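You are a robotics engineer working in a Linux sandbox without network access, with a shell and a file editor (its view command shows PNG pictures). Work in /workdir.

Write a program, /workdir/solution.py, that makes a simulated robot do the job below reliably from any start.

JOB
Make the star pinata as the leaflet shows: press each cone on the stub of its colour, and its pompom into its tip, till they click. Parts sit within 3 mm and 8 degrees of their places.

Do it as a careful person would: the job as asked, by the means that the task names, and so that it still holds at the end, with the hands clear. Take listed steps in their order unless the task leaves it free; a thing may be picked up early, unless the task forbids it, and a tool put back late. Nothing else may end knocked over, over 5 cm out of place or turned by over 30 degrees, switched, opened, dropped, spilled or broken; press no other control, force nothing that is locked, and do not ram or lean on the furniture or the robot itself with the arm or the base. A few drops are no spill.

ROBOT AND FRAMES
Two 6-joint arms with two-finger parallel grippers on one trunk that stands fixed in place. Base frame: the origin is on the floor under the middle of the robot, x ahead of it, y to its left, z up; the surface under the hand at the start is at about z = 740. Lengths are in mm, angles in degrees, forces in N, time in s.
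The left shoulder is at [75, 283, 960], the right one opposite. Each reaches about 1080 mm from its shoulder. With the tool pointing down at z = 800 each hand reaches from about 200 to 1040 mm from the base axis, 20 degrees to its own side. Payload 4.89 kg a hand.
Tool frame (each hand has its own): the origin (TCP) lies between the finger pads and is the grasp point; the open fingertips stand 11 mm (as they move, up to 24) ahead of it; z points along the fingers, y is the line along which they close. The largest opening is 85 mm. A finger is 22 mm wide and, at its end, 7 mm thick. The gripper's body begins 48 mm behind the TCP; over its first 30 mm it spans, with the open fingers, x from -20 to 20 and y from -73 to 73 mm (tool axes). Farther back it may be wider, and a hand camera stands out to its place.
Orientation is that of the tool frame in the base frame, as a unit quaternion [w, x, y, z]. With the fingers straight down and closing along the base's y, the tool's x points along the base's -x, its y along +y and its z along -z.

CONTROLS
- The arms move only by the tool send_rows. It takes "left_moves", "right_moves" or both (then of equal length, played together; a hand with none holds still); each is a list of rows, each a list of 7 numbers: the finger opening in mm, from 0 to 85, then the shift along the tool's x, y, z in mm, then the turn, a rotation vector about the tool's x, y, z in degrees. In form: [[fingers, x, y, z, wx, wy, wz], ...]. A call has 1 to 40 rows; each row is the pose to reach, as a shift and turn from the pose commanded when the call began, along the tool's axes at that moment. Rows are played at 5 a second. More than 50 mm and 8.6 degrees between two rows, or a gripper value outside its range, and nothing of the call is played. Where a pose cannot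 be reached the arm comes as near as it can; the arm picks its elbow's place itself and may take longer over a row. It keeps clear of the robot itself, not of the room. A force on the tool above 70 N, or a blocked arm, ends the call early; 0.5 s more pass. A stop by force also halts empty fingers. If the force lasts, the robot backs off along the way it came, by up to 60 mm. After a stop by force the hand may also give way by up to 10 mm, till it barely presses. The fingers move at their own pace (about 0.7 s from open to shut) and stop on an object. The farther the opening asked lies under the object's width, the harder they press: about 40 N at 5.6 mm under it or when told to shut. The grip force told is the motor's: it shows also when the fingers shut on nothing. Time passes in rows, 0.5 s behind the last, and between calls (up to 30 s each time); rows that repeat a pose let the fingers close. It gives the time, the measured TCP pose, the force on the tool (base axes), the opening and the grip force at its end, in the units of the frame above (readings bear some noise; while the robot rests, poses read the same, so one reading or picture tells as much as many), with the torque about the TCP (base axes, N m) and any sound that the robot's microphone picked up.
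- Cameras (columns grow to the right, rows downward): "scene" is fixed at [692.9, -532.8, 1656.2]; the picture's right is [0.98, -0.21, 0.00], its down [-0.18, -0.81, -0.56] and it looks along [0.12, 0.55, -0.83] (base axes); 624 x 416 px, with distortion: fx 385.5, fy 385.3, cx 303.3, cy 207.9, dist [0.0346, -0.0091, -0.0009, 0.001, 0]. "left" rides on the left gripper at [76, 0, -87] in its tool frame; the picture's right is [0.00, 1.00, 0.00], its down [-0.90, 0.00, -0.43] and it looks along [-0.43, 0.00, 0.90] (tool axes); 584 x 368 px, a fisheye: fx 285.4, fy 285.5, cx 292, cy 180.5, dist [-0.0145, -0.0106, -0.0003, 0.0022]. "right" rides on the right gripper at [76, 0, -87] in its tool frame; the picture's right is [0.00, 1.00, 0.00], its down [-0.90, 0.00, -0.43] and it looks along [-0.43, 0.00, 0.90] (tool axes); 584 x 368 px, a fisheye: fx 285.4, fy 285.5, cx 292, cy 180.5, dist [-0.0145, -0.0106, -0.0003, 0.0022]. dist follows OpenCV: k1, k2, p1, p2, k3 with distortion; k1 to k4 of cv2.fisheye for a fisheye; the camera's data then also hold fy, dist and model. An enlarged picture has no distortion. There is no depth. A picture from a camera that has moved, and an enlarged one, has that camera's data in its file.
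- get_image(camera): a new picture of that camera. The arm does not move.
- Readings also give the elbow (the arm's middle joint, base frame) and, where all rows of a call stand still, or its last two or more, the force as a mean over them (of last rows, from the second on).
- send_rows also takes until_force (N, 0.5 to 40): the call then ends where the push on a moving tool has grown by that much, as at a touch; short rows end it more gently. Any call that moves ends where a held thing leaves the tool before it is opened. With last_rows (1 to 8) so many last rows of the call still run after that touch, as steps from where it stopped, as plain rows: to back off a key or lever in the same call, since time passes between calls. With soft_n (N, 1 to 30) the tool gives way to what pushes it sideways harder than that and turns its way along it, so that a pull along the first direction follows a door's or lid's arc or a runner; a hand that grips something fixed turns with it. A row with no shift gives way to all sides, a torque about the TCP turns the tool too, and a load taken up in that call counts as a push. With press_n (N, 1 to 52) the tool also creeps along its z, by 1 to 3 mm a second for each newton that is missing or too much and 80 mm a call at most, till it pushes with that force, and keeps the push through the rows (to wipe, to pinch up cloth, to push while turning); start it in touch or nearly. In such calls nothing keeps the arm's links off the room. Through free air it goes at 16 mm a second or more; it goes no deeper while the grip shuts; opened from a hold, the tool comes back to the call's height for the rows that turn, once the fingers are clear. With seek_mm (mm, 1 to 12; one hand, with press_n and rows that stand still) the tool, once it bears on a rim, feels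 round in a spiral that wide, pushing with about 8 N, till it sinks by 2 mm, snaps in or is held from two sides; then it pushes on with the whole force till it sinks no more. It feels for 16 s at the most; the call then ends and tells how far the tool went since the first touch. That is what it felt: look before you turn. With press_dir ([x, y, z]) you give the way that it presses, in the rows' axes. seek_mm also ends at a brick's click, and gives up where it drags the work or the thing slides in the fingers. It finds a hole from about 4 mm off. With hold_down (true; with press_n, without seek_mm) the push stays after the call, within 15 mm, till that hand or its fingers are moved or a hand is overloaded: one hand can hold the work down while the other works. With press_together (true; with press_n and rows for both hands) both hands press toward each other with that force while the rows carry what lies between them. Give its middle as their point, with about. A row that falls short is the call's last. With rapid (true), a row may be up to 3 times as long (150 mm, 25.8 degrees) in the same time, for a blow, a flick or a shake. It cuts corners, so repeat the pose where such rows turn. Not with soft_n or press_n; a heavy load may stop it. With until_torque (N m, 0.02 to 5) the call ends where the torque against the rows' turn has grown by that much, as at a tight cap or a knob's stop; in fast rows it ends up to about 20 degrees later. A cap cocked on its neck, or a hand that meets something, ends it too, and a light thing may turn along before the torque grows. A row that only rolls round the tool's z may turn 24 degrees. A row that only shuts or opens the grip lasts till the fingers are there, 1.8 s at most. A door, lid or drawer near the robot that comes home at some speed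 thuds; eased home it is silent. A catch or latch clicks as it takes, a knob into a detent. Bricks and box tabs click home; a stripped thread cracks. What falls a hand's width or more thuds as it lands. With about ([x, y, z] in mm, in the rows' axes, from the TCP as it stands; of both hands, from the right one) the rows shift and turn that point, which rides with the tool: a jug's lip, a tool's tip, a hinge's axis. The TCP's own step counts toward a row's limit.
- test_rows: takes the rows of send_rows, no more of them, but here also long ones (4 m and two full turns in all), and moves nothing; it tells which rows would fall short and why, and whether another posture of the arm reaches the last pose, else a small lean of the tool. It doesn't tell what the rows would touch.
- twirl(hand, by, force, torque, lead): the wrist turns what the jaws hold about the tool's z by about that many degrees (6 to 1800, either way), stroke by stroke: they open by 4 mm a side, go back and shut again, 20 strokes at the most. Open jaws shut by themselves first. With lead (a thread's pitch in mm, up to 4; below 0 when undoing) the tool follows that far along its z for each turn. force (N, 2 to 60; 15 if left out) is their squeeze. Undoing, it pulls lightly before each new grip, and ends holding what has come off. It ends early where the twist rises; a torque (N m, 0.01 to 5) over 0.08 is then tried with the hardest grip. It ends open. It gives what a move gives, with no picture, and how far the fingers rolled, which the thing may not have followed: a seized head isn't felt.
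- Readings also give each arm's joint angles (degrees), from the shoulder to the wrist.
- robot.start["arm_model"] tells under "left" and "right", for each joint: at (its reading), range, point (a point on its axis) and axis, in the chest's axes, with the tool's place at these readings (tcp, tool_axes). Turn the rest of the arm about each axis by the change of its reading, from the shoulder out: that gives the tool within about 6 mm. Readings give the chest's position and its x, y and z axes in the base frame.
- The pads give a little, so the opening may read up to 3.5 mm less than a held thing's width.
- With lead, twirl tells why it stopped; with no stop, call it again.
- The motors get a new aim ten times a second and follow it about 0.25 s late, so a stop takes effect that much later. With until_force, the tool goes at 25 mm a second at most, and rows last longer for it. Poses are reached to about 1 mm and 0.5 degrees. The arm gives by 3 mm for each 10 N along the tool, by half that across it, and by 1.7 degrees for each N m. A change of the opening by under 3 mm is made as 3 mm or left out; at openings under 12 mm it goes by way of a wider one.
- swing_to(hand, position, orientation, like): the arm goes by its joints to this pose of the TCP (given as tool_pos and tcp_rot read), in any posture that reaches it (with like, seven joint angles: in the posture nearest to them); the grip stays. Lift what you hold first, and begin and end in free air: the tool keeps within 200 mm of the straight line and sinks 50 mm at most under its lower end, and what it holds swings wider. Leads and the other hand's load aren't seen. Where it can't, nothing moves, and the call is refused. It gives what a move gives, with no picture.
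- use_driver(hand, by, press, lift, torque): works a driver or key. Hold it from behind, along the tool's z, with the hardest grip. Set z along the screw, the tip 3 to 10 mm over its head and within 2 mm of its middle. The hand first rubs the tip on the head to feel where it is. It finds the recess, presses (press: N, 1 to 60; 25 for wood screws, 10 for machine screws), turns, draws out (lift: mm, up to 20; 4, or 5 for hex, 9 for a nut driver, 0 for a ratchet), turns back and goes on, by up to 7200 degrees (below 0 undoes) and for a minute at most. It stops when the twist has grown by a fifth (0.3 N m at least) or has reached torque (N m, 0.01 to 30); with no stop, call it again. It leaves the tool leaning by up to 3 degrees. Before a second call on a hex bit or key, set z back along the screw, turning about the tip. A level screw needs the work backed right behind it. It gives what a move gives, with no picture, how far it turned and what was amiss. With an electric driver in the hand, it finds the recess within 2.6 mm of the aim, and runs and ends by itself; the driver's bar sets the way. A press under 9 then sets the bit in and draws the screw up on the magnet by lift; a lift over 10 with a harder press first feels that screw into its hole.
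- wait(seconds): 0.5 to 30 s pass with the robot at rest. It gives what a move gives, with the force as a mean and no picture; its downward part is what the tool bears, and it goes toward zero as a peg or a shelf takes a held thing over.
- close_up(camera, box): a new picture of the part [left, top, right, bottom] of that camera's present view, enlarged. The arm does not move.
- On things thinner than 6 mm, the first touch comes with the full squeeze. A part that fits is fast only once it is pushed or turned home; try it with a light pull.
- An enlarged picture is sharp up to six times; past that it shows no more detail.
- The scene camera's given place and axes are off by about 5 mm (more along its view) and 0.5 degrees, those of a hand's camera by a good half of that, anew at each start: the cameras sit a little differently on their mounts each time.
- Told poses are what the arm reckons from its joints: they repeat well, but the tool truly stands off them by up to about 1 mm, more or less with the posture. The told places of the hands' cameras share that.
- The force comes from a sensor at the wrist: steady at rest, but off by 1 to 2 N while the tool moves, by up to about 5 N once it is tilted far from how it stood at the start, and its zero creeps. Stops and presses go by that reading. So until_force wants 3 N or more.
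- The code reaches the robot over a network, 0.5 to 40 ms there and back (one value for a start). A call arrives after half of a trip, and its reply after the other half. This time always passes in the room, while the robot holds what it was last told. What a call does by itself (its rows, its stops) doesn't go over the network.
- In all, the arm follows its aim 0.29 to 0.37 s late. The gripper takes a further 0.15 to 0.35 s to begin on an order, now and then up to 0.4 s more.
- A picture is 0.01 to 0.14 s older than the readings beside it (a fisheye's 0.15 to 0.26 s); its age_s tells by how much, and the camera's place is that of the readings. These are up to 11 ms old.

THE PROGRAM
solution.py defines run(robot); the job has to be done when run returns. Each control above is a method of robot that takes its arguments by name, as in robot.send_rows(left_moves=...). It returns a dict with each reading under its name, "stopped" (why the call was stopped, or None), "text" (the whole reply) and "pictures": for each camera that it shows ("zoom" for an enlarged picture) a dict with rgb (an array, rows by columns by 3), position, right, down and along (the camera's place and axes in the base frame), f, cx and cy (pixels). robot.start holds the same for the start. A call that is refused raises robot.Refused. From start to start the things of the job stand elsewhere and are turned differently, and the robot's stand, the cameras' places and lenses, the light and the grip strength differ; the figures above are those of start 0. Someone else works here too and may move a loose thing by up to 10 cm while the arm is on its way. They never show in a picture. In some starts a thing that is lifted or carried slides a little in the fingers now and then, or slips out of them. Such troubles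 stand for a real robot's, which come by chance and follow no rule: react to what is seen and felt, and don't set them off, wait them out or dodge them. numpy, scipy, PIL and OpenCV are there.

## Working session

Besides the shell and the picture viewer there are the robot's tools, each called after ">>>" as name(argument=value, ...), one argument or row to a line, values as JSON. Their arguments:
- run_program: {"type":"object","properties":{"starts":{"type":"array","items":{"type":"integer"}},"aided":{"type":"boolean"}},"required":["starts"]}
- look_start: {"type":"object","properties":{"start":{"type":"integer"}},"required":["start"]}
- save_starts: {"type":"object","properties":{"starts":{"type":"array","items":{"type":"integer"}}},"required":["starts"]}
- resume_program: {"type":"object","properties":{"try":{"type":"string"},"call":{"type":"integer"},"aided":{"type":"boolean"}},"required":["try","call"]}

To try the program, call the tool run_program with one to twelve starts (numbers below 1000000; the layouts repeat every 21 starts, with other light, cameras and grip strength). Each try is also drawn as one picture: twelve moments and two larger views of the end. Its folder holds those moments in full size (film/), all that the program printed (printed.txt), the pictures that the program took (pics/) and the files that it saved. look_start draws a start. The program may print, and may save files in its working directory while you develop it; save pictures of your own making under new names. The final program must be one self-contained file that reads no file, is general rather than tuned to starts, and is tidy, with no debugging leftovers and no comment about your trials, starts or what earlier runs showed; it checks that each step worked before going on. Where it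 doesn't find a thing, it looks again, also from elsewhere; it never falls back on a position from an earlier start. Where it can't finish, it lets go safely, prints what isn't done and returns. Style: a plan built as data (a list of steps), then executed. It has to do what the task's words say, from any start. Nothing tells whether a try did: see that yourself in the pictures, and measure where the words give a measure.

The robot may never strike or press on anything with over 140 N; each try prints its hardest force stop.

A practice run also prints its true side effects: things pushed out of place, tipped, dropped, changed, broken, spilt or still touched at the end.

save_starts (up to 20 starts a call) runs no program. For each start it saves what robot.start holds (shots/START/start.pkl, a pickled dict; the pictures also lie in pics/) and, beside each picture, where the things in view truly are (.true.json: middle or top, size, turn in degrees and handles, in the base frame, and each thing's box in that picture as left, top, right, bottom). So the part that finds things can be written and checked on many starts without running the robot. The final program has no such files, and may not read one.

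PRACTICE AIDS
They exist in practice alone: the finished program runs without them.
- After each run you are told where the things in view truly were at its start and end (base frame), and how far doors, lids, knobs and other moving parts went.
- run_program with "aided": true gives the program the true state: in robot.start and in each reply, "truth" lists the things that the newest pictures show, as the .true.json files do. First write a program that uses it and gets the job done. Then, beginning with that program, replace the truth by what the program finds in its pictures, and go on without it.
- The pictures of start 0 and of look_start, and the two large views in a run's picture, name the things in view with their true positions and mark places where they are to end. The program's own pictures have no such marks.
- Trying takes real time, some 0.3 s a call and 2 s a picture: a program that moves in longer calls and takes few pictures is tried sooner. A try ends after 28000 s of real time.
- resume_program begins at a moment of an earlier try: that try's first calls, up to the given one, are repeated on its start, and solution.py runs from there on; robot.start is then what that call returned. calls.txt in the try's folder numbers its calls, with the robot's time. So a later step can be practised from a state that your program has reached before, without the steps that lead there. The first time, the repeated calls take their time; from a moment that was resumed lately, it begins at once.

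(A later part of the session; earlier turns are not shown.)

```bash
cd /workdir && cat src/10_head.py src/20_space.py
```

```text
"""Builds the star pinata.

For each part, the hand on its side is the worker and the other one the helper. The helper
turns the pot by its top till the part's joint faces the worker. The worker takes the part,
lines it up under both hands' cameras and slides it on. Then the helper backs the pot at the
opposite spike, and both push till the part clicks.  Lengths are in mm, angles in degrees.
"""
import copy
import itertools
import math
from collections import namedtuple

import cv2
import numpy as np
from scipy.optimize import least_squares
from scipy.spatial.transform import Rotation

# The leaflet's steps, in its order.
PLAN = [
    ("survey",),
    ("calibrate",),
    ("station", "cone"),
    ("fit", "cone", "orange"),
    ("fit", "cone", "blue"),
    ("fit", "cone", "green"),
    ("fit", "cone", "red"),
    ("fit", "cone", "purple"),
    ("fit", "cone", "pink"),
    ("fit", "cone", "yellow"),
    ("station", "pompom"),
    ("fit", "pompom", "orange"),
    ("fit", "pompom", "blue"),
    ("fit", "pompom", "red"),
    ("fit", "pompom", "purple"),
    ("fit", "pompom", "pink"),
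    ("fit", "pompom", "green"),
    ("fit", "pompom", "yellow"),
    ("inspect",),
]

# Hue, its tolerance and the least saturation of each colour.
COLOURS = {
    "orange": (21, 11, 0.64),
    "blue": (224, 17, 0.38),
    "red": (1, 13.5, 0.54),
    "purple": (271, 21, 0.32),
    "pink": (-29, 16, 0.42),
    "green": (124, 46, 0.30),
    "yellow": (48, 12, 0.56),
}
# Likewise in the shade, where the table's light tints them, with the range of brightness.
SHADES = {
    "yellow": (32, 6, 0.74, 0.1, 0.65),
    "blue": (226, 20, 0.55, 0.04, 0.2),
    "purple": (288, 34, 0.55, 0.04, 0.2),
    "green": (120, 40, 0.5, 0.04, 0.2),
}
RING = ["orange", "blue", "red", "purple", "pink", "green"]  # clockwise from above
TOP = "yellow"

# The kit. Profiles are (place along the axis, radius); a stub's count from the pot's middle.
TABLE = 740.0
POT_HEIGHT, POT_RADIUS, STUB_RISE = 89.3, 55.0, 25.2
FLANGE = [(50.6, 23.4), (58.1, 23.4)]
PLUG = [(58.1, 18.0), (68.6, 18.0), (75.1, 14.1)]
CONE = [(0.0, 22.4), (15.0, 22.2), (91.8, 7.15)]
BAND = (8.9, 18.8)  # where a cone is white
BALL, FRINGE, BALL_FLAT, PEG_END, PEG_RADIUS = 13.5, 15.0, 12.2, 27.2, 2.4
BOARDS = {"cone": (220.0, 9.0), "pompom": (190.0, 22.0)}  # side and thickness
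LEAFLET = (420.0, 297.0, 30.0)  # width, height and lean
SEAT = {"cone": FLANGE[1][0], "pompom": FLANGE[1][0] + CONE[-1][0] + BALL_FLAT}
OUTER_END = {"cone": CONE[-1][0], "pompom": BALL}
OVERLAP = {"cone": PLUG[-1][0] - PLUG[0][0], "pompom": PEG_END - BALL_FLAT}

PARTS = [(kind, colour) for kind in ("cone", "pompom") for colour in COLOURS]

# The work.
ATTEMPTS = 8  # at each step
SURVEYS = [[(730, 130), (730, 400)], [(810, 250), (620, 280)], [(650, 0), (660, 580)]]  # places to look down from
CALIBRATION = [(0, 58, 360, 0), (-40, 50, 250, -50), (0, 42, 230, 0), (40, 55, 280, 60)]  # azimuth, rise, distance, roll
PUSHES = (9, 16, 21, 25, 29, 33, 35, 35)  # forces in N with which a part is pressed, till it clicks
GIVE = 0.38  # how far an arm yields to each newton
SQUEEZE = {"cone": 4.3, "pompom": 10.0}  # how far under a part's width the fingers are sent: card caves in under a full grip
APPROACH, LIFT, RELEASE = 45.0, 40.0, 11.0  # way in to a grasp, way up from it, opening to let go
STANDOFF, CLEAR = 14.0, 40.0  # where a part first stops before its joint, and the helper's fingers behind the pot
VIEWING = 80.0  # opening for a free view
SERVING = 100.0  # azimuth, towards the worker, of the stub that is served

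UP = np.array([0.0, 0.0, 1.0])


class Trouble(Exception):
    """A step did not go as planned."""


# ------------------------------------------------------------------ geometry

class Pose(namedtuple("Pose", "p R")):
    """A place and three axes (the columns of R)."""

    @property
    def z(self):
        return self.R[:, 2]

    def apply(self, points):
        return np.asarray(points, float) @ self.R.T + self.p

    def times(self, other):
        return Pose(self.apply(other.p), self.R @ other.R)

    def inverse(self):
        return Pose(-self.p @ self.R, self.R.T)

    def shifted(self, by):
        return Pose(self.p + by, self.R)

    def backed(self, by):
        return self.shifted(-by * self.z)


def norm(v):
    return math.sqrt(np.dot(v, v))


def unit(v):
    return np.asarray(v, float) / max(norm(v), 1e-9)


def cross(a, b):
    return np.array([a[1] * b[2] - a[2] * b[1], a[2] * b[0] - a[0] * b[2], a[0] * b[1] - a[1] * b[0]])


def wrap(degrees):
    return (degrees + 180.0) % 360.0 - 180.0


def heading(azimuth, rise=0.0):
    a, e = math.radians(azimuth), math.radians(rise)
    return np.array([math.cos(a) * math.cos(e), math.sin(a) * math.cos(e), math.sin(e)])


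def azimuth_of(v):
    return math.degrees(math.atan2(v[1], v[0]))


def angle(a, b):
    return math.degrees(math.atan2(norm(cross(a, b)), float(np.dot(a, b))))


def spin(vector):
    """Rotation matrix of a rotation vector in degrees."""
    return cv2.Rodrigues(np.radians(np.asarray(vector, float)))[0]


def spin_of(R):
    return Rotation.from_matrix(R).as_rotvec(degrees=True)


def swing(a, b):
    """Rotation vector of the least turn that takes direction a to b."""
    return unit(cross(a, b)) * angle(a, b)


def frame(z, x=None):
    """Axes with the given z, and x as near to the given one as can be."""
    z = unit(z)
    if x is None or norm(cross(z, x)) < 1e-4:
        x = np.eye(3)[np.argmin(np.abs(z))]
    x = unit(x - z * np.dot(x, z))
    return np.column_stack([x, cross(z, x), z])


def revolve(profile, count=40):
    turn = np.linspace(0, 2 * np.pi, count, endpoint=False)
    return np.vstack([np.c_[r * np.cos(turn), r * np.sin(turn), np.full(count, s)] for s, r in profile])


def sphere(count):
    """Evenly spread unit vectors."""
    z, turn = np.linspace(-1, 1, 2 * count + 1)[1::2], np.arange(count) * math.pi * (3 - math.sqrt(5))
    return np.c_[np.sqrt(1 - z * z) * np.cos(turn), np.sqrt(1 - z * z) * np.sin(turn), z]


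def cone_radius(s):
    return float(np.interp(s, *zip(*CONE)))


def pot_pose(x, y, yaw):
    """The pot stands upright; its x axis points to the first stub of the ring."""
    return Pose(np.array([x, y, TABLE + POT_HEIGHT]), spin([0, 0, yaw]))


def upright(pot):
    """A pot's measured pose, set straight on the table."""
    return pot_pose(pot.p[0], pot.p[1], azimuth_of(pot.R[:, 0]))


def stub_pose(colour, out=0.0):
    """A frame on a stub's axis, in the pot's frame; z points outward."""
    axis = UP if colour == TOP else heading(-60 * RING.index(colour), STUB_RISE)
    return Pose(axis * out, frame(axis, UP))


BALL_PROFILE = [(FRINGE * math.sin(t), FRINGE * math.cos(t)) for t in np.linspace(-0.95, 1.3, 14)]
PEG_PROFILE = [(-PEG_END, 1.3), (4.0 - PEG_END, PEG_RADIUS), (-BALL_FLAT, PEG_RADIUS)]
DIRECTIONS = sphere(6000)
OUTLINE = {"cone": revolve(CONE), "pompom": revolve(BALL_PROFILE, 28), "ball": sphere(400) * FRINGE}
PEG = revolve(PEG_PROFILE, 20)
STUB = revolve([(s - SEAT["cone"], r) for s, r in FLANGE + PLUG], 20)  # in the frame of its cone
TAKER = {"cone": STUB, "pompom": revolve([(65.0, cone_radius(65.0)), CONE[-1]], 20)}  # what takes a part, likewise
SEAMS = [revolve([(s, cone_radius(s)), (s + way, cone_radius(s + way))]) for s, way in zip(BAND, (-1, 1))]

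# A convex piece of a body; or a seam: a ring where the colour ends, followed by a ring on its coloured side.
Piece = namedtuple("Piece", "points colour seam", defaults=[False])


def part_pieces(kind, colour):
    """The pieces of a cone, a pompom or just its ball; a peg has no colour of its own."""
    extras = {"cone": [Piece(seam, colour, True) for seam in SEAMS], "pompom": [Piece(PEG, None)], "ball": []}
    return [Piece(OUTLINE[kind], colour)] + extras[kind]


def pot_pieces(fitted):
    """The coloured pieces of the pot with the parts that it bears."""
    pieces = []
    for colour in COLOURS:
        pieces.append(Piece(stub_pose(colour).apply(revolve(FLANGE)), colour))
        if ("cone", colour) not in fitted:
            pieces.append(Piece(stub_pose(colour).apply(revolve(PLUG)), colour))
    for kind, colour in fitted:
        pieces.append(Piece(stub_pose(colour, SEAT[kind]).apply(OUTLINE[kind]), colour))
    return pieces


# ------------------------------------------------------------------ free space

class Solids:
    """Obstacles as tapered rods, balls and boxes, standing on the table."""

    def __init__(self, floor=TABLE):
        self.floor = floor
        self.rods, self.balls, self.boxes = [], [], []

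    def add_profile(self, pose, profile):
        for (s0, r0), (s1, r1) in zip(profile, profile[1:]):
            self.rods.append(np.r_[pose.p + s0 * pose.z, pose.z, s1 - s0, r0, r1])

    def add_part(self, kind, pose):
        if kind == "cone":
            self.add_profile(pose, CONE)
        else:
            self.balls.append(np.r_[pose.p, BALL])
            self.add_profile(pose, [(-PEG_END, PEG_RADIUS), (0.0, PEG_RADIUS)])

    def add_pot(self, pose, fitted):
        self.balls.append(np.r_[pose.p, POT_RADIUS])
        self.add_profile(pose, [(-POT_HEIGHT, POT_RADIUS), (8 - POT_HEIGHT, POT_RADIUS), (-50.0, 22.0)])
        for colour in COLOURS:
            stub = pose.times(stub_pose(colour))
            self.add_profile(stub, FLANGE)
            if ("cone", colour) not in fitted:
                self.add_profile(stub, PLUG)
        for kind, colour in fitted:
            self.add_part(kind, pose.times(stub_pose(colour, SEAT[kind])))

    def distance(self, points):
        """Distance of each point from the nearest solid (negative inside)."""
        least = points[:, 2] - self.floor
        square = (points ** 2).sum(1)[:, None]
        if self.rods:
            rod = np.array(self.rods)
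            base, axis, length, r0, r1 = rod[:, :3], rod[:, 3:6], rod[:, 6], rod[:, 7], rod[:, 8]
            s = points @ axis.T - (base * axis).sum(1)
            off = np.sqrt(np.maximum(square - 2 * points @ base.T + (base ** 2).sum(1) - s * s, 0))
            slope = (r1 - r0) / length
            side = (off - r0 - slope * np.clip(s, 0, length)) / np.hypot(1, slope)
            end = np.maximum(-s, s - length)
            gap = np.where((side > 0) & (end > 0), np.hypot(side, end), np.maximum(side, end))
            least = np.minimum(least, gap.min(1))
        if self.balls:
            ball = np.array(self.balls)
            far = np.sqrt(np.maximum(square - 2 * points @ ball[:, :3].T + (ball[:, :3] ** 2).sum(1), 0))
            least = np.minimum(least, (far - ball[:, 3]).min(1))
        for pose, half in self.boxes:
            q = np.abs((points - pose.p) @ pose.R) - half
            least = np.minimum(least, np.linalg.norm(np.maximum(q, 0), axis=1) + np.minimum(q.max(1), 0))
        return least

    def clearance(self, balls):
        """The least gap between the solids and balls given as rows (x, y, z, radius)."""
        group = np.arange(len(balls)) // 12  # only groups whose first ball is near enough are measured in full
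        lead = balls[::12]
        near = self.distance(lead[:, :3])
        offset = balls[:, :3] - lead[group, :3]
        close = balls[near[group] - np.sqrt((offset * offset).sum(1)) - balls[:, 3] <= (near - lead[:, 3]).min() + 1e-6]
        return float((self.distance(close[:, :3]) - close[:, 3]).min())


def fingertip(gap):
    """How far the fingertips stand ahead of the tool's origin."""
    return float(np.interp(gap, [0, 25, 40, 50, 65, 85], [24.6, 24.5, 23.2, 21.6, 18.3, 11.5]))


def finger_boxes(gap):
    """The fingers' boxes in the tool frame, as (low corner, high corner, point spacing)."""
    tip, g = fingertip(gap), gap / 2
    one = [((-11, g, tip - 38), (11, g + 7, tip), 3.7),
           ((-9, g + 7, tip - 38), (9, g + 13.5, tip - 6), 8),
           ((-19, g - 1, tip - 58), (19, g + 14, tip - 38), 11),
           ((-14, g + 14, tip - 62), (14, g + 34, tip - 42), 11),
           ((-19, g + 10, -92), (19, 67 + gap / 14, tip - 62), 16)]
    return one + [((lo[0], -hi[1], lo[2]), (hi[0], -lo[1], hi[2]), step) for lo, hi, step in one]


BODY_BOXES = [((-20, -42, -102), (20, 42, -47), 14),
              ((-55, -19, -121), (-30, 19, -82), 14),
              ((64, -21, -116), (99, 21, -81), 14),
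              ((36, -10, -126), (70, 10, -104), 20)]
EYE = np.array([76.0, 0.0, -99.0])  # the way from the pads to the hand's camera
_hand_balls = {}


def hand_balls(gap):
    """The hand's surface in the tool frame; all but the pads keep a few mm more room."""
    gap = round(gap)
    if gap not in _hand_balls:
        rows = [[0, 0, -back, 41] for back in range(140, 240, 20)]
        rows += [[*point, 4] for point in revolve([(-102, 37.5), (-118, 37.5)], 16)]
        for lo, hi, step in finger_boxes(gap) + BODY_BOXES:
            ticks = [np.linspace(a, b, math.ceil((b - a) / step) + 1) for a, b in zip(lo, hi)]
            grid = np.array(list(itertools.product(*ticks)))
            skin = grid[(np.isclose(grid, lo) | np.isclose(grid, hi)).any(1)]
            rows += [[*point, 0 if step < 10 else step / 4] for point in skin]
        _hand_balls[gap] = np.array(rows, float)
    return _hand_balls[gap]


# The hand in a few large balls, as the other arm has to reckon with it.
HAND_BULK = np.array([[0, y, z, r] for y, z, r in [(0, 0, 26), (-35, 0, 26), (35, 0, 26), (-45, -40, 36), (45, -40, 36),
                                                   (-45, -80, 36), (45, -80, 36), (0, -60, 36), (0, -110, 56),
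                                                   (0, -160, 44), (0, -200, 44)]] + [[80, 0, -98, 32]], float)


def placed(balls, pose):
    return np.c_[pose.apply(balls[:, :3]), balls[:, 3]]


def part_balls(kind):
    """A part's shape as balls in its own frame."""
    if kind == "cone":
        return np.c_[revolve([(s, cone_radius(s)) for s in np.linspace(0, CONE[-1][0], 9)], 12), np.zeros(108)]
    return np.array([[0, 0, 0, BALL]] + [[0, 0, -s, PEG_RADIUS] for s in (15, 19, 22, 25)], float)


# ------------------------------------------------------------------ arms

def eased(count):
    """Shares of a way, at most 1 / count apart, that begin and end slowly."""
    pace = np.ones(count) if count < 3 else np.r_[0.3, 0.7, np.ones(count - 2), 0.7, 0.3]
    return np.cumsum(pace) / pace.sum()


class Arm:
    """Closed-form kinematics of one arm, measured from the model that the robot gives."""

    LIMITS = np.array([[-120, 120], [-70, 104], [15, 156], [-55, 262], [22, 158], [-168, 168]], float)
    # Balls along the links: shares of the corners that links() lists, and radii.
    SPACING = np.array([np.roll([1 - t, t] + [0] * 7, first) for first, count in ((0, 7), (2, 8), (4, 4), (6, 4), (8, 1))
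                        for t in np.linspace(0, 1, count)])
    RADII = np.array([68.0] * 7 + [49.0] * 16 + [56.0])

    def __init__(self, start, side):
        model = start["arm_model"][side]
        chest = np.array(start["chest position"], float)
        point = np.array(model["point"], float) + chest
        axis = np.array(model["axis"], float)
        self.side = 1.0 if side == "left" else -1.0
        self.base = point[0]
        self.upper = norm(cross(point[3] - point[1], axis[1]))
        self.fore = norm(cross(point[4] - point[3], axis[1]))
        self.upper_offset = (point[1] - point[0]) @ axis[1]
        self.elbow_offset = (point[3] - point[0]) @ axis[1]
        self.offset = (point[5] - point[0]) @ axis[1]
        self.wrist = abs((point[6] - point[5]) @ axis[5])
        self.tool = abs((np.array(model["tcp"]) + chest - point[5]) @ np.array(model["tool_axes"][2]))

    def plane(self, p, z):
        """The last wrist joint, the arm plane's azimuth and normal, and the middle wrist axis."""
        last = p - self.tool * z
        d = last - self.base
        azimuth = azimuth_of(d) - math.degrees(math.asin(self.offset / max(math.hypot(d[0], d[1]), 200.0)))
        across = heading(azimuth + 90)
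        return last, azimuth, across, unit(cross(z, across))

    def roll(self, pose):
        link = self.plane(pose.p, pose.z)[3]
        return math.degrees(math.atan2(link @ pose.R[:, 1], -link @ pose.R[:, 0]))

    def rolled(self, p, z, roll):
        """The tool pose at p along z with the last joint at the given angle."""
        return Pose(p, frame(z, spin(z * roll) @ -self.plane(p, z)[3]))

    def joints(self, pose):
        """The joint angles at a tool pose, or None if the arm is too short or too long for it."""
        last, azimuth, across, link = self.plane(pose.p, pose.z)
        ahead, middle = heading(azimuth), last - self.wrist * link - self.base
        x, h = middle @ ahead, middle[2]
        c = (x * x + h * h - self.upper ** 2 - self.fore ** 2) / (2 * self.upper * self.fore)
        if abs(c) > 1 or norm((last - self.base)[:2]) < 220:
            return None
        bend = math.acos(c)
        lift = math.atan2(x, h) - math.atan2(self.fore * math.sin(bend), self.upper + self.fore * c)
        pitch = (math.degrees(lift + bend + math.atan2(link[2], link @ ahead)) + 76) % 360 - 76
        roll = math.atan2(link @ pose.R[:, 1], -link @ pose.R[:, 0])
        return np.array([azimuth, math.degrees(lift), math.degrees(bend), pitch, angle(pose.z, across), math.degrees(roll)])

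    def reaches(self, pose, slack=0.0):
        joints = self.joints(pose)
        return joints is not None and bool((np.abs(joints - np.clip(joints, *self.LIMITS.T)) <= slack).all())

    def strain(self, pose):
        """How near the joints are to their limits: 0 when well inside, 1 for each that is at one."""
        joints = self.joints(pose)
        return float(np.clip(1 - np.abs(joints[:, None] - self.LIMITS).min(1) / 12, 0, 1).sum())

    def links(self, pose, margin=0.0):
        """The upper arm, the forearm and the wrist as balls."""
        last, azimuth, across, link = self.plane(pose.p, pose.z)
        joints, middle = self.joints(pose), last - self.wrist * link
        shoulder = self.base + self.upper_offset * across
        upper = self.upper * heading(azimuth, 30 if joints is None else 90 - joints[1])
        first = middle + (self.elbow_offset - self.offset) * across
        corners = np.array([shoulder + upper / 3, shoulder + upper, self.base + self.elbow_offset * across + upper, first,
                            first + 20 * self.side * across, middle, middle - 20 * link, last, last - 52 * pose.z])
        return np.c_[self.SPACING @ corners, self.RADII + margin]

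    def path(self, a, b, step=30.0, turn=7.0):
        """Poses from a to b: the tool goes straight and its last joint turns evenly."""
        tilt, roll_a, roll_b = swing(a.z, b.z), self.roll(a), self.roll(b)

        def at(t):
            return self.rolled(a.p + t * (b.p - a.p), spin(tilt * t) @ a.z, roll_a + t * (roll_b - roll_a))

        probe = [at(t) for t in np.linspace(0, 1, 7)]
        fastest = 6 * max(norm(spin_of(u.R.T @ v.R)) for u, v in zip(probe, probe[1:]))
        count = max(1, math.ceil(max(norm(b.p - a.p) / step, fastest / turn)))
        return at, count


class Hand:
    """One hand: its readings, its moves and its camera."""

    def __init__(self, rig, side):
        self.rig, self.side = rig, side
        self.arm = Arm(rig.robot.start, side)
        self.opening = min(85.0, self.gap)
        self.lens = rig.robot.start["pictures"][side]
        self.mount = self.pose.inverse().times(camera_pose(self.lens))
        self.mount_error = np.zeros(6)
        self.load = None  # the held part and its pose in the tool frame
        self.way_back = []  # the poses that the hand last came by, latest first

    def reading(self, name):
        return self.rig.state[f"{self.side}_{name}"]

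    @property
    def pose(self):
        w, x, y, z = self.reading("tcp_rot")
        return Pose(np.array(self.reading("tool_pos"), float), Rotation.from_quat([x, y, z, w]).as_matrix())

    @property
    def gap(self):
        return float(self.reading("finger_gap"))

    @property
    def force(self):
        return np.array(self.reading("force"), float)

    def balls(self, pose, gap, load=None):
        """Hand, arm and load as balls with the tool at a pose within reach."""
        rows = [placed(hand_balls(gap), pose), self.arm.links(pose)]
        if load:
            (kind, _), held = load
            rows.append(placed(part_balls(kind), pose.times(held)))
        return np.vstack(rows)

    def bulk(self, pose):
        """Hand and arm as the other arm has to reckon with them."""
        return list(placed(HAND_BULK, pose)) + list(self.arm.links(pose, 17.0))

    def keeps_off(self, pose, others, room=8.0):
        """Whether this arm, with its tool at a pose, leaves room for the other arm at those poses."""
        solids, other = Solids(-math.inf), self.rig.other(self)
        solids.balls = self.bulk(pose)
        return all(solids.clearance(other.balls(each, other.gap)) > room for each in others)

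    def play(self, poses, **options):
        """Sends the poses as rows; tells whether all were played."""
        for first in range(0, len(poses), 40):
            back = self.pose.inverse()
            steps = [back.times(pose) for pose in poses[first:first + 40]]
            rows = [[float(v) for v in (self.opening, *step.p, *spin_of(step.R))] for step in steps]
            if self.rig.call("send_rows", **{self.side + "_moves": rows}, **options)["stopped"]:
                return False
        return True

    def move(self, *goals, step=42.0, turn=7.5, settle=1, **options):
        """Goes straight from pose to pose, easing in and out; tells whether nothing stopped it."""
        poses = []
        for start, goal in zip((self.pose,) + goals, goals):
            at, count = self.arm.path(start, goal, step, turn)
            poses += map(at, eased(count) if step > 8 else np.arange(1, count + 1) / count)
        while poses:
            # A call's rows stay well under half a turn from its start.
            turned = [norm(spin_of(self.pose.R.T @ pose.R)) > 150 for pose in poses[:38]] + [True]
            batch, poses = poses[:turned.index(True)], poses[turned.index(True):]
            if not self.play(batch + batch[-1:] * settle, **options):
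                return False
            if norm(self.pose.p - batch[-1].p) > 25:
                raise Trouble(f"the {self.side} arm fell short")
        return True

    @property
    def grips(self):
        """Whether something keeps the fingers from the opening asked."""
        return self.gap - self.opening > 1.5

    def set_gap(self, opening):
        self.opening = max(0.0, float(opening))
        self.play([self.pose] * 2)

    def firm_up(self):
        """Tightens a grip that is slack; tells whether the fingers hold something."""
        if self.gap - self.opening < 2.2:
            self.set_gap(self.opening - 3)
        return self.grips

    def aim(self, target, direction, distance, x_hint, above=6.0):
        """The tool pose whose camera sees the target from that direction, clear of the fingers."""
        sight = frame(-unit(direction), x_hint)
        ray = self.mount.R @ np.array([0, -math.sin(math.radians(above)), math.cos(math.radians(above))])
        R = sight @ frame(ray, np.array([1.0, 0, 0])).T
        return Pose(target + distance * unit(direction) - R @ self.mount.p, R)

    def look(self, target=None, half=None):
        """An enlarged picture of the ball about the target, or of the whole middle of the view."""
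        height, width = self.lens["rgb"].shape[:2]
        if target is None:
            u, v, size = self.lens["cx"], height / 2, height / 2
        else:
            ray = self.pose.times(self.mount).inverse().apply(target)
            u, v = self.lens["f"] * math.radians(angle(ray, UP)) * unit(ray[:2]) + [self.lens["cx"], self.lens["cy"]]
            size = np.clip(self.lens["f"] * half / norm(ray), 30, height / 2)
        u, v = np.clip(u, size, width - size), np.clip(v, size, height - size)
        box = [int(u - size), int(v - size), int(u + size), int(v + size)]
        picture = self.rig.call("close_up", camera=self.side, box=box)["pictures"]["zoom"]
        view = View(picture, self.side, self.mount_error)
        for hand in self.rig.hands.values():
            view.hide(hand.pose, finger_boxes(hand.gap) + BODY_BOXES[:1 if hand is self else 4])
        return view


class Rig:
    """The robot, its latest readings and what its microphone has picked up."""

    def __init__(self, robot):
        self.robot, self.state, self.clicks = robot, dict(robot.start), 0
        self.hands = {side: Hand(self, side) for side in ("left", "right")}

    def call(self, name, **arguments):
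        try:
            reply = getattr(self.robot, name)(**arguments)
        except self.robot.Refused as refusal:
            raise Trouble(f"{name} was refused: {refusal}") from refusal
        self.state.update(reply)
        heard = " ".join(line for line in reply["text"].splitlines() if line.startswith("heard"))
        self.clicks += "snap" in heard or "click" in heard
        return reply

    def nudge(self, shifts):
        """Shifts the aims of the hands together."""
        shares = np.linspace(0, 1, math.ceil(max(map(norm, shifts.values())) / 4 + 1e-6) + 1)[1:]
        moves = {hand.side + "_moves": [[hand.opening, *map(float, share * shift @ hand.pose.R), 0, 0, 0]
                                        for share in (*shares, 1)] for hand, shift in shifts.items()}
        self.call("send_rows", **moves)

    def other(self, hand):
        return self.hands["right" if hand.side == "left" else "left"]
```

```bash
cd /workdir && sed -n 1,420p src/60_work.py
```

```text
# ------------------------------------------------------------------ the work

def name_of(part):
    return f"the {part[1]} {part[0]}"


def middle_of(part, pose):
    return pose.p + pose.z * CONE[-1][0] / 2 * (part[0] == "cone")


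def misfit(pose, seat, along=0.0):
    """How far a point on a part's axis lies beside its seat's axis, how far out the part is, and its lean."""
    return (norm(seat.inverse().apply(pose.p + along * pose.z)[:2]), float((pose.p - seat.p) @ seat.z), angle(pose.z, seat.z))


class Maker:
    """Carries out the plan's steps. A step raises Trouble unless it is seen or felt to have worked."""

    def __init__(self, robot):
        self.rig, self.world = Rig(robot), World()
        self.hands = list(self.rig.hands.values())
        self.overview = []  # the pictures of the last survey
        self.holder, self.spot = None, None  # the hand that holds the pot, the pot's place for the work
        self.sights = []  # the directions from which the present joint has been watched

    # -------------------------------------------------------------- moving about

    def solids_for(self, hand):
        return self.world.solids(hands=[self.rig.other(hand)])

    def go(self, hand, goal, opening=None, settle=1, margin=15.0):
        """Takes a clear way to the goal; tells whether there was one."""
        route = find_route(hand, goal, hand.gap if opening is None else opening, self.solids_for(hand), margin)
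        if route:
            hand.opening, hand.way_back = hand.opening if opening is None else opening, route[-2::-1] + [hand.pose]
            if not hand.move(*route, settle=settle):
                self.check_load(hand)
                raise Trouble(f"the {hand.side} hand was stopped on its way")
        return bool(route)

    def get_to(self, hand, goal, opening=None, settle=1):
        """Like go, but if need be the other hand makes way, or this one goes round by its place of rest."""
        other = self.rig.other(hand)
        for aside in [None] + [each for each in (other, hand) if each is not self.holder and not each.load]:
            if aside and not any(self.go(aside, rest_pose(aside), settle=0, margin=margin) for margin in (15.0, 6.0)):
                continue
            if self.go(hand, goal, opening, settle):
                return True
        return self.go(hand, goal, opening, settle, margin=6.0)

    def travel(self, hand, goal, opening=None, settle=1):
        if not self.get_to(hand, goal, opening, settle):
            raise Trouble(f"the {hand.side} hand finds no clear way")

    def park(self, hand):
        """Takes the hand out of the way, unless it is."""
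        self.let_go(hand)
        if hand.pose.p[1] * hand.arm.side < 330 or hand.pose.p[2] < 1050:
            self.travel(hand, rest_pose(hand), settle=0)

    def view_from(self, hand, target, wishes, reserved=(), **options):
        """Goes to the best place for a look at the target, off the other hand's reserved poses; tells whether it did."""
        for room in (18.0, 8.0) if reserved else (0.0,):
            places = viewpoints(hand, target, wishes, self.solids_for(hand), **options)
            places = (pose for pose in places if hand.keeps_off(pose, reserved, room))
            if any(self.go(hand, pose, VIEWING, settle=2) for pose in itertools.islice(places, 6)):
                return True
        return False

    # -------------------------------------------------------------- looking

    def survey(self):
        """Finds everything on the table, from further places too as long as something is missing."""
        self.overview = []
        for places in SURVEYS:
            for hand in self.hands:
                self.park(self.rig.other(hand))
                for x, y in places:
                    pose = Pose(np.array([x, y * hand.arm.side, 1150.0]), frame(heading(0, -86), heading(180)))
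                    if self.go(hand, within_reach(hand.arm, pose), 85.0, settle=2):
                        self.overview.append(hand.look())
            if self.notice() and len(self.world.loose) + len(self.world.fitted) == len(PARTS):
                return
        if not self.notice():
            raise Trouble("the pot is not in sight")

    def notice(self):
        """Reads the survey's pictures; tells whether they show the pot."""
        world = self.world
        pot = find_pot(self.overview, world.fitted)
        if pot is None:
            return False
        world.pot = pot
        world.leaflet = world.leaflet or find_leaflet(self.overview)
        world.table = find_table(self.overview) if world.table is None else world.table
        views = [view.without(world.covers()) for view in self.overview]
        world.loose = {}
        for colour in COLOURS:
            rest = views
            for kind in [kind for kind in SEAT if (kind, colour) not in world.fitted]:
                score, pose = find_part(rest, kind, colour)
                if score > (0.5 if kind == "cone" else 0.4):
                    world.loose[kind, colour] = pose
                    rest = [view.without([pose.apply(1.15 * OUTLINE[kind])]) for view in views]  # one patch is not two parts
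        for kind in BOARDS:
            places = [pose.p for part, pose in world.loose.items() if part[0] == kind]
            near = world.boards[kind].p if kind in world.boards else np.median(places, axis=0) if places else None
            board = None if near is None else find_board(views, kind, near)
            if board:
                world.boards[kind] = board
        return world.table is not None

    def calibrate(self):
        """Learns how the hand cameras sit on their mounts, from views of the pot."""
        world, views = self.world, []
        for hand in self.hands:
            self.park(self.rig.other(hand))
            side, home = hand.arm.side, azimuth_of(hand.arm.base - world.pot.p)
            for aside, rise, distance, roll in CALIBRATION:
                wishes = [(farther / 50 + abs(higher) / 10 + 2 * (1 - share), heading(home + side * aside * share, rise + higher),
                           distance + farther) for farther in (0, 50, 110, 180) for higher in (0, 12, -10) for share in (1, 0.5)]
                if self.view_from(hand, world.pot.p, wishes, rolls=(side * roll,)):
                    views.append(hand.look(world.pot.p + 12 * UP, 88))
        pot, errors = fit_cameras(views, world.pot)
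        sides, scores = [view.side for view in views], [pot_likeness(view, pot, []) for view in views]
        if any(sides.count(hand.side) < 3 for hand in self.hands) or min(scores) < 0.8 or np.mean(scores) < 0.9:
            raise Trouble("the views of the pot do not agree")
        for hand in self.hands:
            hand.mount_error = errors[hand.side]
        for view in self.overview:
            view.correct(errors[view.side])
        self.notice()
        world.pot = pot

    def locate_pot(self, hand):
        """Finds the pot anew from where the hand is."""
        world = self.world
        score, pot = refit_pot(hand.look(world.pot.p + 15 * UP, 135 if world.fitted else 95), world.pot, world.fitted)
        if score < 0.75:
            view = hand.look()
            found = find_pot([view], world.fitted)
            if found and pot_likeness(view, found, world.fitted) > max(score, 0.6):
                pot = found
            elif score < 0.6:
                raise Trouble("the pot is not where it was")
        world.pot = pot

    def locate(self, part, views):
        """Finds a loose part and its neighbours in close views; gives the views that agree on it."""
        world = self.world
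        score, pose = find_part(views, *part, prior=world.loose[part])
        if len(views) > 1 and (score < 0.5 or any((likeness([view], rough_pieces(*part), pose) or 1) < 0.45 for view in views)):
            return self.locate(part, views[-1:])
        if score < 0.5:
            return []
        world.loose[part] = pose
        for other, before in list(world.loose.items()):
            if other != part and norm(before.p - pose.p) < 260:
                score, now = find_part(views, *other, prior=before)
                if score > 0.6 and norm(now.p - before.p) < 140:
                    world.loose[other] = now
            now = world.loose[other]
            if other[0] == "pompom" and norm(now.p - pose.p) < 60:
                unhidden = [view.without(world.ledges(now.p)) for view in views]
                world.loose[other] = resting_pompom(unhidden, other[1], now.p, world.ground(now.p))
        return views

    def joint_views(self, hand):
        """A picture by this hand and one by the other of the held part at its joint."""
        part, load = hand.load
        target = (self.world.joint(part) + middle_of(part, hand.pose.times(load))) / 2
        return [each.look(target, 80 if part[0] == "cone" else 45) for each in (hand, self.rig.other(hand))]

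    def measure(self, hand):
        """Finds the held part and the pot anew; tells whether both were seen."""
        world, (part, load) = self.world, hand.load
        poses = find_held(self.joint_views(hand), part, hand.pose.times(load), hand.pose, upright(world.pot), world.fitted)
        if poses:
            hand.load, world.pot = (part, load_pose(hand.pose, poses[0])), poses[1]
        return bool(poses)

    def way_left(self, hand):
        """How far the held part, which has been slid on, still is from its seat."""
        world, (part, load) = self.world, hand.load
        views, pose = self.joint_views(hand), hand.pose.times(load)
        pose, world.pot = fit_joint(views, part, pose, align(views, part, pose, upright(world.pot), world.fitted), world.fitted)
        beside, out, _ = misfit(pose, world.seat(part))
        return out if beside < 4 and (likeness(views, part_pieces(*part), pose) or 0) > 0.45 else math.inf

    # -------------------------------------------------------------- the pot

    def hold(self, hand, azimuth, lean):
        """Takes the pot by its top, with the camera and the hand's lean towards the azimuth."""
        world = self.world
        tool, width, way = pot_grip(world, azimuth, lean)
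        if angle(hand.pose.z, tool.z) > 3:
            self.let_go(hand)
        if hand is self.holder:
            if angle(hand.pose.R[:, 0], tool.R[:, 0]) < 5:
                return
            self.holder = None
            hand.set_gap(width + 18)
            if not hand.move(tool, turn=20.0):
                raise Trouble("the hand was stopped at the pot")
        else:
            for _ in range(3):
                self.travel(hand, tool.shifted(way * UP), width + 18, settle=2)
                self.locate_pot(hand)
                tool = pot_grip(world, azimuth, lean)[0]
                if norm((tool.p - hand.pose.p)[:2]) < 8:
                    break
            above = hand.pose
            if not hand.move(tool.shifted((way - 8) * UP), tool, step=5.0, until_force=7):
                hand.move(above)
                raise Trouble("the hand met something at the pot")
        hand.set_gap(width - SQUEEZE["cone"] - 0.7 if ("cone", TOP) in world.fitted else 0)
        self.holder = hand
        if not hand.firm_up() or abs(hand.gap - width) > 4.5:
            raise Trouble("the fingers did not shut on the pot")

    def let_go(self, hand):
        if hand is self.holder:
            _, width, way = pot_grip(self.world)
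            hand.set_gap(width + 18)
            self.holder = None
            hand.move(hand.pose.shifted(way * UP), step=25.0, settle=0)

    def shift_pot(self, hand, place, turn):
        """Slides the pot to a place and turns it by so many degrees."""
        world, other = self.world, self.rig.other(hand)
        yaw = azimuth_of(world.pot.R[:, 0]) + turn
        self.let_go(other)
        swept = Solids()
        for share in np.linspace(0, 1, 13):
            swept.add_pot(slid(world.pot, np.r_[(place - world.pot.p)[:2], turn] * share), world.fitted)
        swept.balls += [np.r_[p, 125.0] for p in np.linspace(world.pot.p, place, 3) + 200 * UP]
        if swept.clearance(other.balls(other.pose, other.gap)) < 15:
            self.park(other)
        hold = pot_hold(world, hand.arm, place, turn, hand.pose if hand is self.holder else None)
        if hold is None:
            raise Trouble("the pot is out of reach")
        self.hold(hand, *hold)
        turn += wrap(yaw - turn - azimuth_of(world.pot.R[:, 0]))
        grip, path = hand.pose.inverse().times(world.pot), pot_path(world.pot, place, turn, hand.pose)
        middle = len(path) // 2 if abs(turn) > 140 else 0  # a call's rows stay under half a turn
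        done = hand.play(path[:middle]) and hand.play(path[middle:] + path[-1:] * 2)
        world.pot = upright(hand.pose.times(grip))
        if not done:
            raise Trouble("the pot would not move")
        self.locate_pot(hand)
        if norm((world.pot.p - place)[:2]) > 12:
            raise Trouble("the pot did not follow the hand")

    def station(self, kind):
        """Slides the pot to where both hands can work at it, clear of the parts of this kind."""
        world = self.world
        self.spot = choose_station(world, kind, self.hands)
        if self.spot is None:
            raise Trouble("there is no free place for the pot")
        if norm((self.spot - world.pot.p)[:2]) > 15:
            # A pot that is pulled straight by its top tips over; one that turns meanwhile slides lightly.
            places = np.linspace(world.pot.p, self.spot, 1 + math.ceil(norm(self.spot - world.pot.p) / 40))[1:]
            sides = [pose.p[1] - world.pot.p[1] for part, pose in world.loose.items() if part[0] == kind]
            holds = {hand: pot_hold(world, hand.arm, places[0], 100.0) for hand in self.hands[::-1 if sum(sides) > 0 else 1]}
            hand = min(holds, key=lambda hand: holds[hand][1] if holds[hand] else math.inf)
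            for place, turn in zip(places, itertools.cycle((100.0, -100.0))):
                self.shift_pot(hand, place, turn)

    def present(self, part, hand):
        """The other hand turns the part's joint towards this hand, and makes way."""
        world, helper = self.world, self.rig.other(hand)
        self.let_go(hand)
        if self.spot is None or norm((self.spot - world.pot.p)[:2]) > 25:
            self.station(part[0])
        if part[1] != TOP:
            yaw = hand.arm.side * SERVING + 60 * RING.index(part[1])
            for _ in range(4):  # the pot may lag behind the fingers
                turn = wrap(yaw - azimuth_of(world.pot.R[:, 0]))
                if abs(turn) < 8:
                    break
                self.shift_pot(helper, world.pot.p, turn)
            else:
                raise Trouble("the pot does not turn with the hand")
        self.park(helper)

    # -------------------------------------------------------------- the parts

    def look_for(self, part, hand, views):
        """Adds a picture from where the hand is to the views of a loose part, and finds it in them."""
        world = self.world
        close = hand.look(middle_of(part, world.loose[part]), 85 if part[0] == "cone" else 50)
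        views = self.locate(part, views[-2:] + [close.without(world.covers())])
        if not views and not self.locate(part, [hand.look().without(world.covers())]):
            raise Trouble(f"{name_of(part)} is not where it was")
        return views

    def approach(self, part, hand, to_set):
        """Brings the hand before a loose part, looking till it is sure of it; gives the grasp, or None."""
        world, views, grasp = self.world, [], None
        for _ in range(6):
            pose = world.loose[part]
            if grasp and not self.go(hand, grasp.tool.backed(APPROACH), grasp.opening, settle=2):
                world.failed.append(grasp.tool)
                grasp = None
            if not grasp:
                wishes = [wish for wish in finding_wishes(part[0], pose, hand.arm)
                          if all(angle(wish[1], view.camera.p - pose.p) > 25 for view in views)]
                if not self.view_from(hand, middle_of(part, pose), wishes):
                    return None
            before, views = grasp, self.look_for(part, hand, views)
            grasp = choose_grasp(world, part, world.loose[part], hand, to_set, steady=bool(before)) if views else None
            if len(views) > 1:
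                if grasp is None:
                    return None
                ready = grasp.tool.backed(APPROACH)
                if norm(ready.p - hand.pose.p) < 30 and norm(spin_of(ready.R.T @ hand.pose.R)) < 25:
                    self.travel(hand, ready, grasp.opening, settle=0)
                    return grasp
        raise Trouble(f"the views of {name_of(part)} do not agree")

    def take(self, part, hand, grasp):
        """Goes in, shuts the fingers on the part and lifts it."""
        world, ready = self.world, hand.pose
        hand.move(grasp.tool, step=5.0, until_force=5)
        if norm(hand.pose.p - grasp.tool.p) < 2.5:
            load = load_pose(hand.pose, world.loose[part])
            width = pinched_width(part[0], load)
            hand.set_gap(width - SQUEEZE[part[0]])
            if hand.firm_up() and abs(hand.gap - width) < 4.5:
                hand.load = (part, load)
                del world.loose[part]
                hand.move(*lifting_path(world, hand), step=14.0, settle=0)
                return self.check_load(hand)
            hand.set_gap(max(grasp.opening, hand.gap + 6))
        world.failed.append(grasp.tool)
        hand.move(ready, step=15.0)
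        raise Trouble(f"the fingers did not get round {name_of(part)}")

    def check_load(self, hand):
        """Makes sure that a hand with a load still has it."""
        if hand.load and not hand.firm_up():
            part, hand.load = hand.load[0], None
            raise Trouble(f"{name_of(part)} slipped out of the fingers")

    def release(self, hand):
        """Lets go of the load and backs off; gives the pose at which it was left."""
        pose, hand.load = hand.pose.times(hand.load[1]), None
        hand.set_gap(hand.gap + RELEASE + 1)
        hand.move(hand.pose.backed(APPROACH), step=14.0, settle=0)
        return pose

    def put_down(self, hand, worker):
        """Lays the held part on a free spot where the worker can take it well."""
        world, part = self.world, hand.load[0]
        for tool in itertools.islice(landing_poses(world, hand, worker), 6):
            if self.go(hand, tool.shifted(25 * UP)):
                self.check_load(hand)
                hand.move(tool.shifted(-5 * UP), step=3.0, settle=0, until_force=4)
                world.loose[part] = self.release(hand)
                return
        raise Trouble(f"there is no place to put {name_of(part)} down")

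    def fetch(self, part, hand):
        """Takes the part so that it can be set on; one that lies badly is first laid elsewhere."""
        for _ in range(4):
            grasp = self.approach(part, hand, to_set=True)
            if grasp:
                self.take(part, hand, grasp)
                if grasp.direct:
                    return
                self.put_down(hand, hand)
            else:
                self.free(part, hand)
                self.present(part, hand)
        raise Trouble(f"{name_of(part)} can't be taken well")

    def free(self, part, worker):
        """Gets a part that the worker can't take into the open, or else one of its neighbours out of the way."""
        world, helper = self.world, self.rig.other(worker)

        def apart(other):
            return norm(middle_of(other, world.loose[other]) - middle_of(part, world.loose[part]))

        near = [other for other in sorted(world.loose, key=apart) if apart(other) < 130]
        for other, hand in itertools.product(near[:4], (worker, helper)):
            if choose_grasp(world, other, world.loose[other], hand):
                self.park(self.rig.other(hand))
                grasp = self.approach(other, hand, to_set=False)
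                if grasp:
                    self.take(other, hand, grasp)
                    return self.put_down(hand, worker)
        self.spot = None
        raise Trouble(f"{name_of(part)} is out of the fingers' reach")

    def watch(self, hand, seated):
        """Takes the other hand to a new sight of the held part's joint, clear of this hand's ways; gives its place."""
        helper, joint = self.rig.other(hand), self.world.joint(hand.load[0])
        if not self.view_from(helper, joint, watching_wishes(self.world, hand, self.sights), [seated, seated.backed(APPROACH)]):
            raise Trouble("there is no place to watch from")
        self.sights.append(helper.pose.times(helper.mount).p - joint)
        return helper.pose.p

    def line_up(self, part, hand):
        """Brings the held part before its joint, correcting by both cameras; gives the tool's pose for its seat."""
        world, helper, kind = self.world, self.rig.other(hand), part[0]
        lead, near, tolerance = (0.0, STANDOFF, 3.0) if kind == "cone" else (-PEG_END, 5.0, 1.0)
        aligned, lookout = False, None
        for looks in range(8):
            setting = setting_pose(world, part, hand.load[1], hand, hand.gap, 0.0 if looks else 1.0, hand.pose if looks else None)
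            if setting is None:
                raise Trouble(f"{name_of(part)} lies badly in the fingers")
            seated = setting[1]
            goal = seated.shifted(world.seat(part).z * (OVERLAP[kind] + (near if looks else STANDOFF)))
            if aligned and norm(spin_of(goal.R.T @ hand.pose.R)) < 8:
                hand.move(goal, step=4.0, turn=3.0)
                return seated
            if not helper.keeps_off(helper.pose, [goal, seated]):
                self.park(helper)
```

```bash
cd /workdir && sed -n 420,700p src/60_work.py
```

```text
                self.park(helper)
            self.travel(hand, goal, settle=2)
            self.check_load(hand)
            if looks in (0, 3, 5) or norm(helper.pose.p - lookout) > 5:
                lookout = self.watch(hand, seated)
            if not self.measure(hand):
                self.locate_pot(helper)
                lookout = self.watch(hand, seated)
                if not self.measure(hand):
                    raise Trouble(f"{name_of(part)} is not seen before its joint")
            beside, out, lean = misfit(hand.pose.times(hand.load[1]), world.seat(part), lead)
            aligned = beside < tolerance and lean < 4 and abs(out - OVERLAP[kind] - near) < 4
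        raise Trouble(f"{name_of(part)} does not line up")

    def set_on(self, part, hand):
        """Slides the held part on, presses it till it clicks, and only then lets go of it."""
        self.sights = []
        for _ in range(3):
            seated = self.line_up(part, hand)
            before, clicks = hand.pose, self.rig.clicks
            hand.move(seated, step=2.5, until_force=5)
            out = self.way_left(hand)
            if self.rig.clicks == clicks and out < 6:
                self.press(part, hand, out)
            if self.rig.clicks > clicks:
                self.world.fitted.append(part)
                self.release(hand)
                return
            hand.move(before, step=4.0)
        raise Trouble(f"{name_of(part)} does not click")

    def press(self, part, hand, out):
        """Pushes the held part, which is so far out, till it clicks; the other hand pushes on the far side of the pot."""
        rig, helper = self.rig, self.rig.other(hand)
        axis = self.world.seat(part).z
        ways = {hand: -axis}
        if part[1] != TOP:
            tool = backing_pose(self.world, part, helper, hand)
            if tool is None or not self.get_to(helper, tool.backed(8), 0.0, settle=0):
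                return
            helper.move(tool.backed(-1), step=2.0, until_force=3)
            ways[helper] = tool.z
        clicks, start, rest = rig.clicks, hand.pose.p, {each: each.force for each in ways}

        def push_with(force, most):
            lacking = {each: force - (rest[each] - each.force) @ way for each, way in ways.items()}
            rig.nudge({each: way * min(lacking[each] * GIVE, most) for each, way in ways.items()})

        for force in PUSHES:
            push_with(force, 3.5)
            if rig.clicks > clicks or (start - hand.pose.p) @ axis > out + 4:
                break
        push_with(0, 0)
        if helper in ways:
            helper.move(helper.pose.backed(CLEAR), step=20.0, settle=0)

    def check(self, part, hand):
        """Makes sure by eye that a part that has clicked sits at its place."""
        world, (kind, colour) = self.world, part
        for again in (False, True):
            middle = middle_of(part, world.seat(part))
            if again and not self.view_from(hand, middle, finding_wishes(kind, world.seat(part), hand.arm)):
                break
            view = hand.look(middle, 110 if kind == "cone" else 60)
            others = [each for each in world.fitted if each != part]
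            pot = align([view], part, world.seat(part), upright(world.pot), others)
            pose, pot = fit_joint([view], part, pot.times(stub_pose(colour, SEAT[kind])), pot, others)
            seat = pot.times(stub_pose(colour, SEAT[kind]))
            aside = norm(cross(pose.p - seat.p, unit(view.camera.p - seat.p)))  # one picture tells little of depth
            seen = (likeness([view], part_pieces(*part), pose) or 0) > 0.55
            if seen and aside < 3 and (kind == "pompom" or angle(pose.z, seat.z) < 8):
                world.pot = upright(pot)
                return
        if not seen:
            world.fitted.remove(part)
        raise Trouble(f"{name_of(part)} is not seen at its place")

    def fit(self, kind, colour):
        """Puts one part on and presses it till it clicks."""
        world, part = self.world, (kind, colour)
        if part not in world.fitted + list(world.loose):
            raise Trouble(f"{name_of(part)} is not in sight")
        hand = self.hands[bool(world.loose.get(part, world.pot).p[1] < world.pot.p[1])]
        if part not in world.fitted:
            self.present(part, hand)
            self.fetch(part, hand)
            self.set_on(part, hand)
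        self.check(part, hand)

    def inspect(self):
        """Looks once more at the finished star."""
        world, missing = self.world, set(PARTS)
        for hand in self.hands:
            self.park(self.rig.other(hand))
            home = azimuth_of(hand.arm.base - world.pot.p)
            wishes = [(abs(rise - 62) / 20 + distance / 200, heading(home, rise), distance)
                      for rise in (62, 50) for distance in (400, 340)]
            if self.view_from(hand, world.pot.p + 40 * UP, wishes, rolls=(0,)):
                self.locate_pot(hand)
                view = hand.look(world.pot.p + 40 * UP, 200)
                missing -= {part for part in PARTS if (likeness([view], part_pieces(*part), world.seat(part)) or 0) > 0.3}
        if missing:
            raise Trouble(" and ".join(map(name_of, sorted(missing))) + " can't be seen on the star")

    # -------------------------------------------------------------- after trouble

    def clear_hands(self):
        """Leaves both hands empty and out of the way."""
        for hand in self.hands:
            if hand.load and not hand.grips:
                hand.load = None
            if hand.load:
                self.park(self.rig.other(hand))
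                self.put_down(hand, hand)
        for hand in sorted(self.hands, key=lambda hand: hand is self.holder):
            try:
                self.park(hand)
            except Trouble:  # with no clear way known, the hand feels its way back and up
                hand.move(hand.pose.backed(40), hand.pose.backed(40).shifted(40 * UP), step=5.0, until_force=6)
                self.park(hand)

    def recover(self):
        self.clear_hands()
        self.survey()


def carry_out(maker, step):
    """Tries a step, after trouble again with a fresh look; tells whether it worked."""
    name, *arguments = step
    for attempt in range(ATTEMPTS):
        try:
            if attempt:
                maker.recover()
            getattr(maker, name)(*arguments)
            return True
        except Exception as trouble:  # whatever went wrong, the hands have yet to be cleared
            print(f"{' '.join(step)}: {trouble}")
    return False


def run(robot):
    maker = Maker(robot)
    left = list(itertools.dropwhile(lambda step: carry_out(maker, step), PLAN))
    try:
        maker.clear_hands()
    except Exception as trouble:
        print(f"The hands are not clear: {trouble}")
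    print("Not done: " + ", ".join(" ".join(step) for step in left) if left else "The star pinata is finished.")
```

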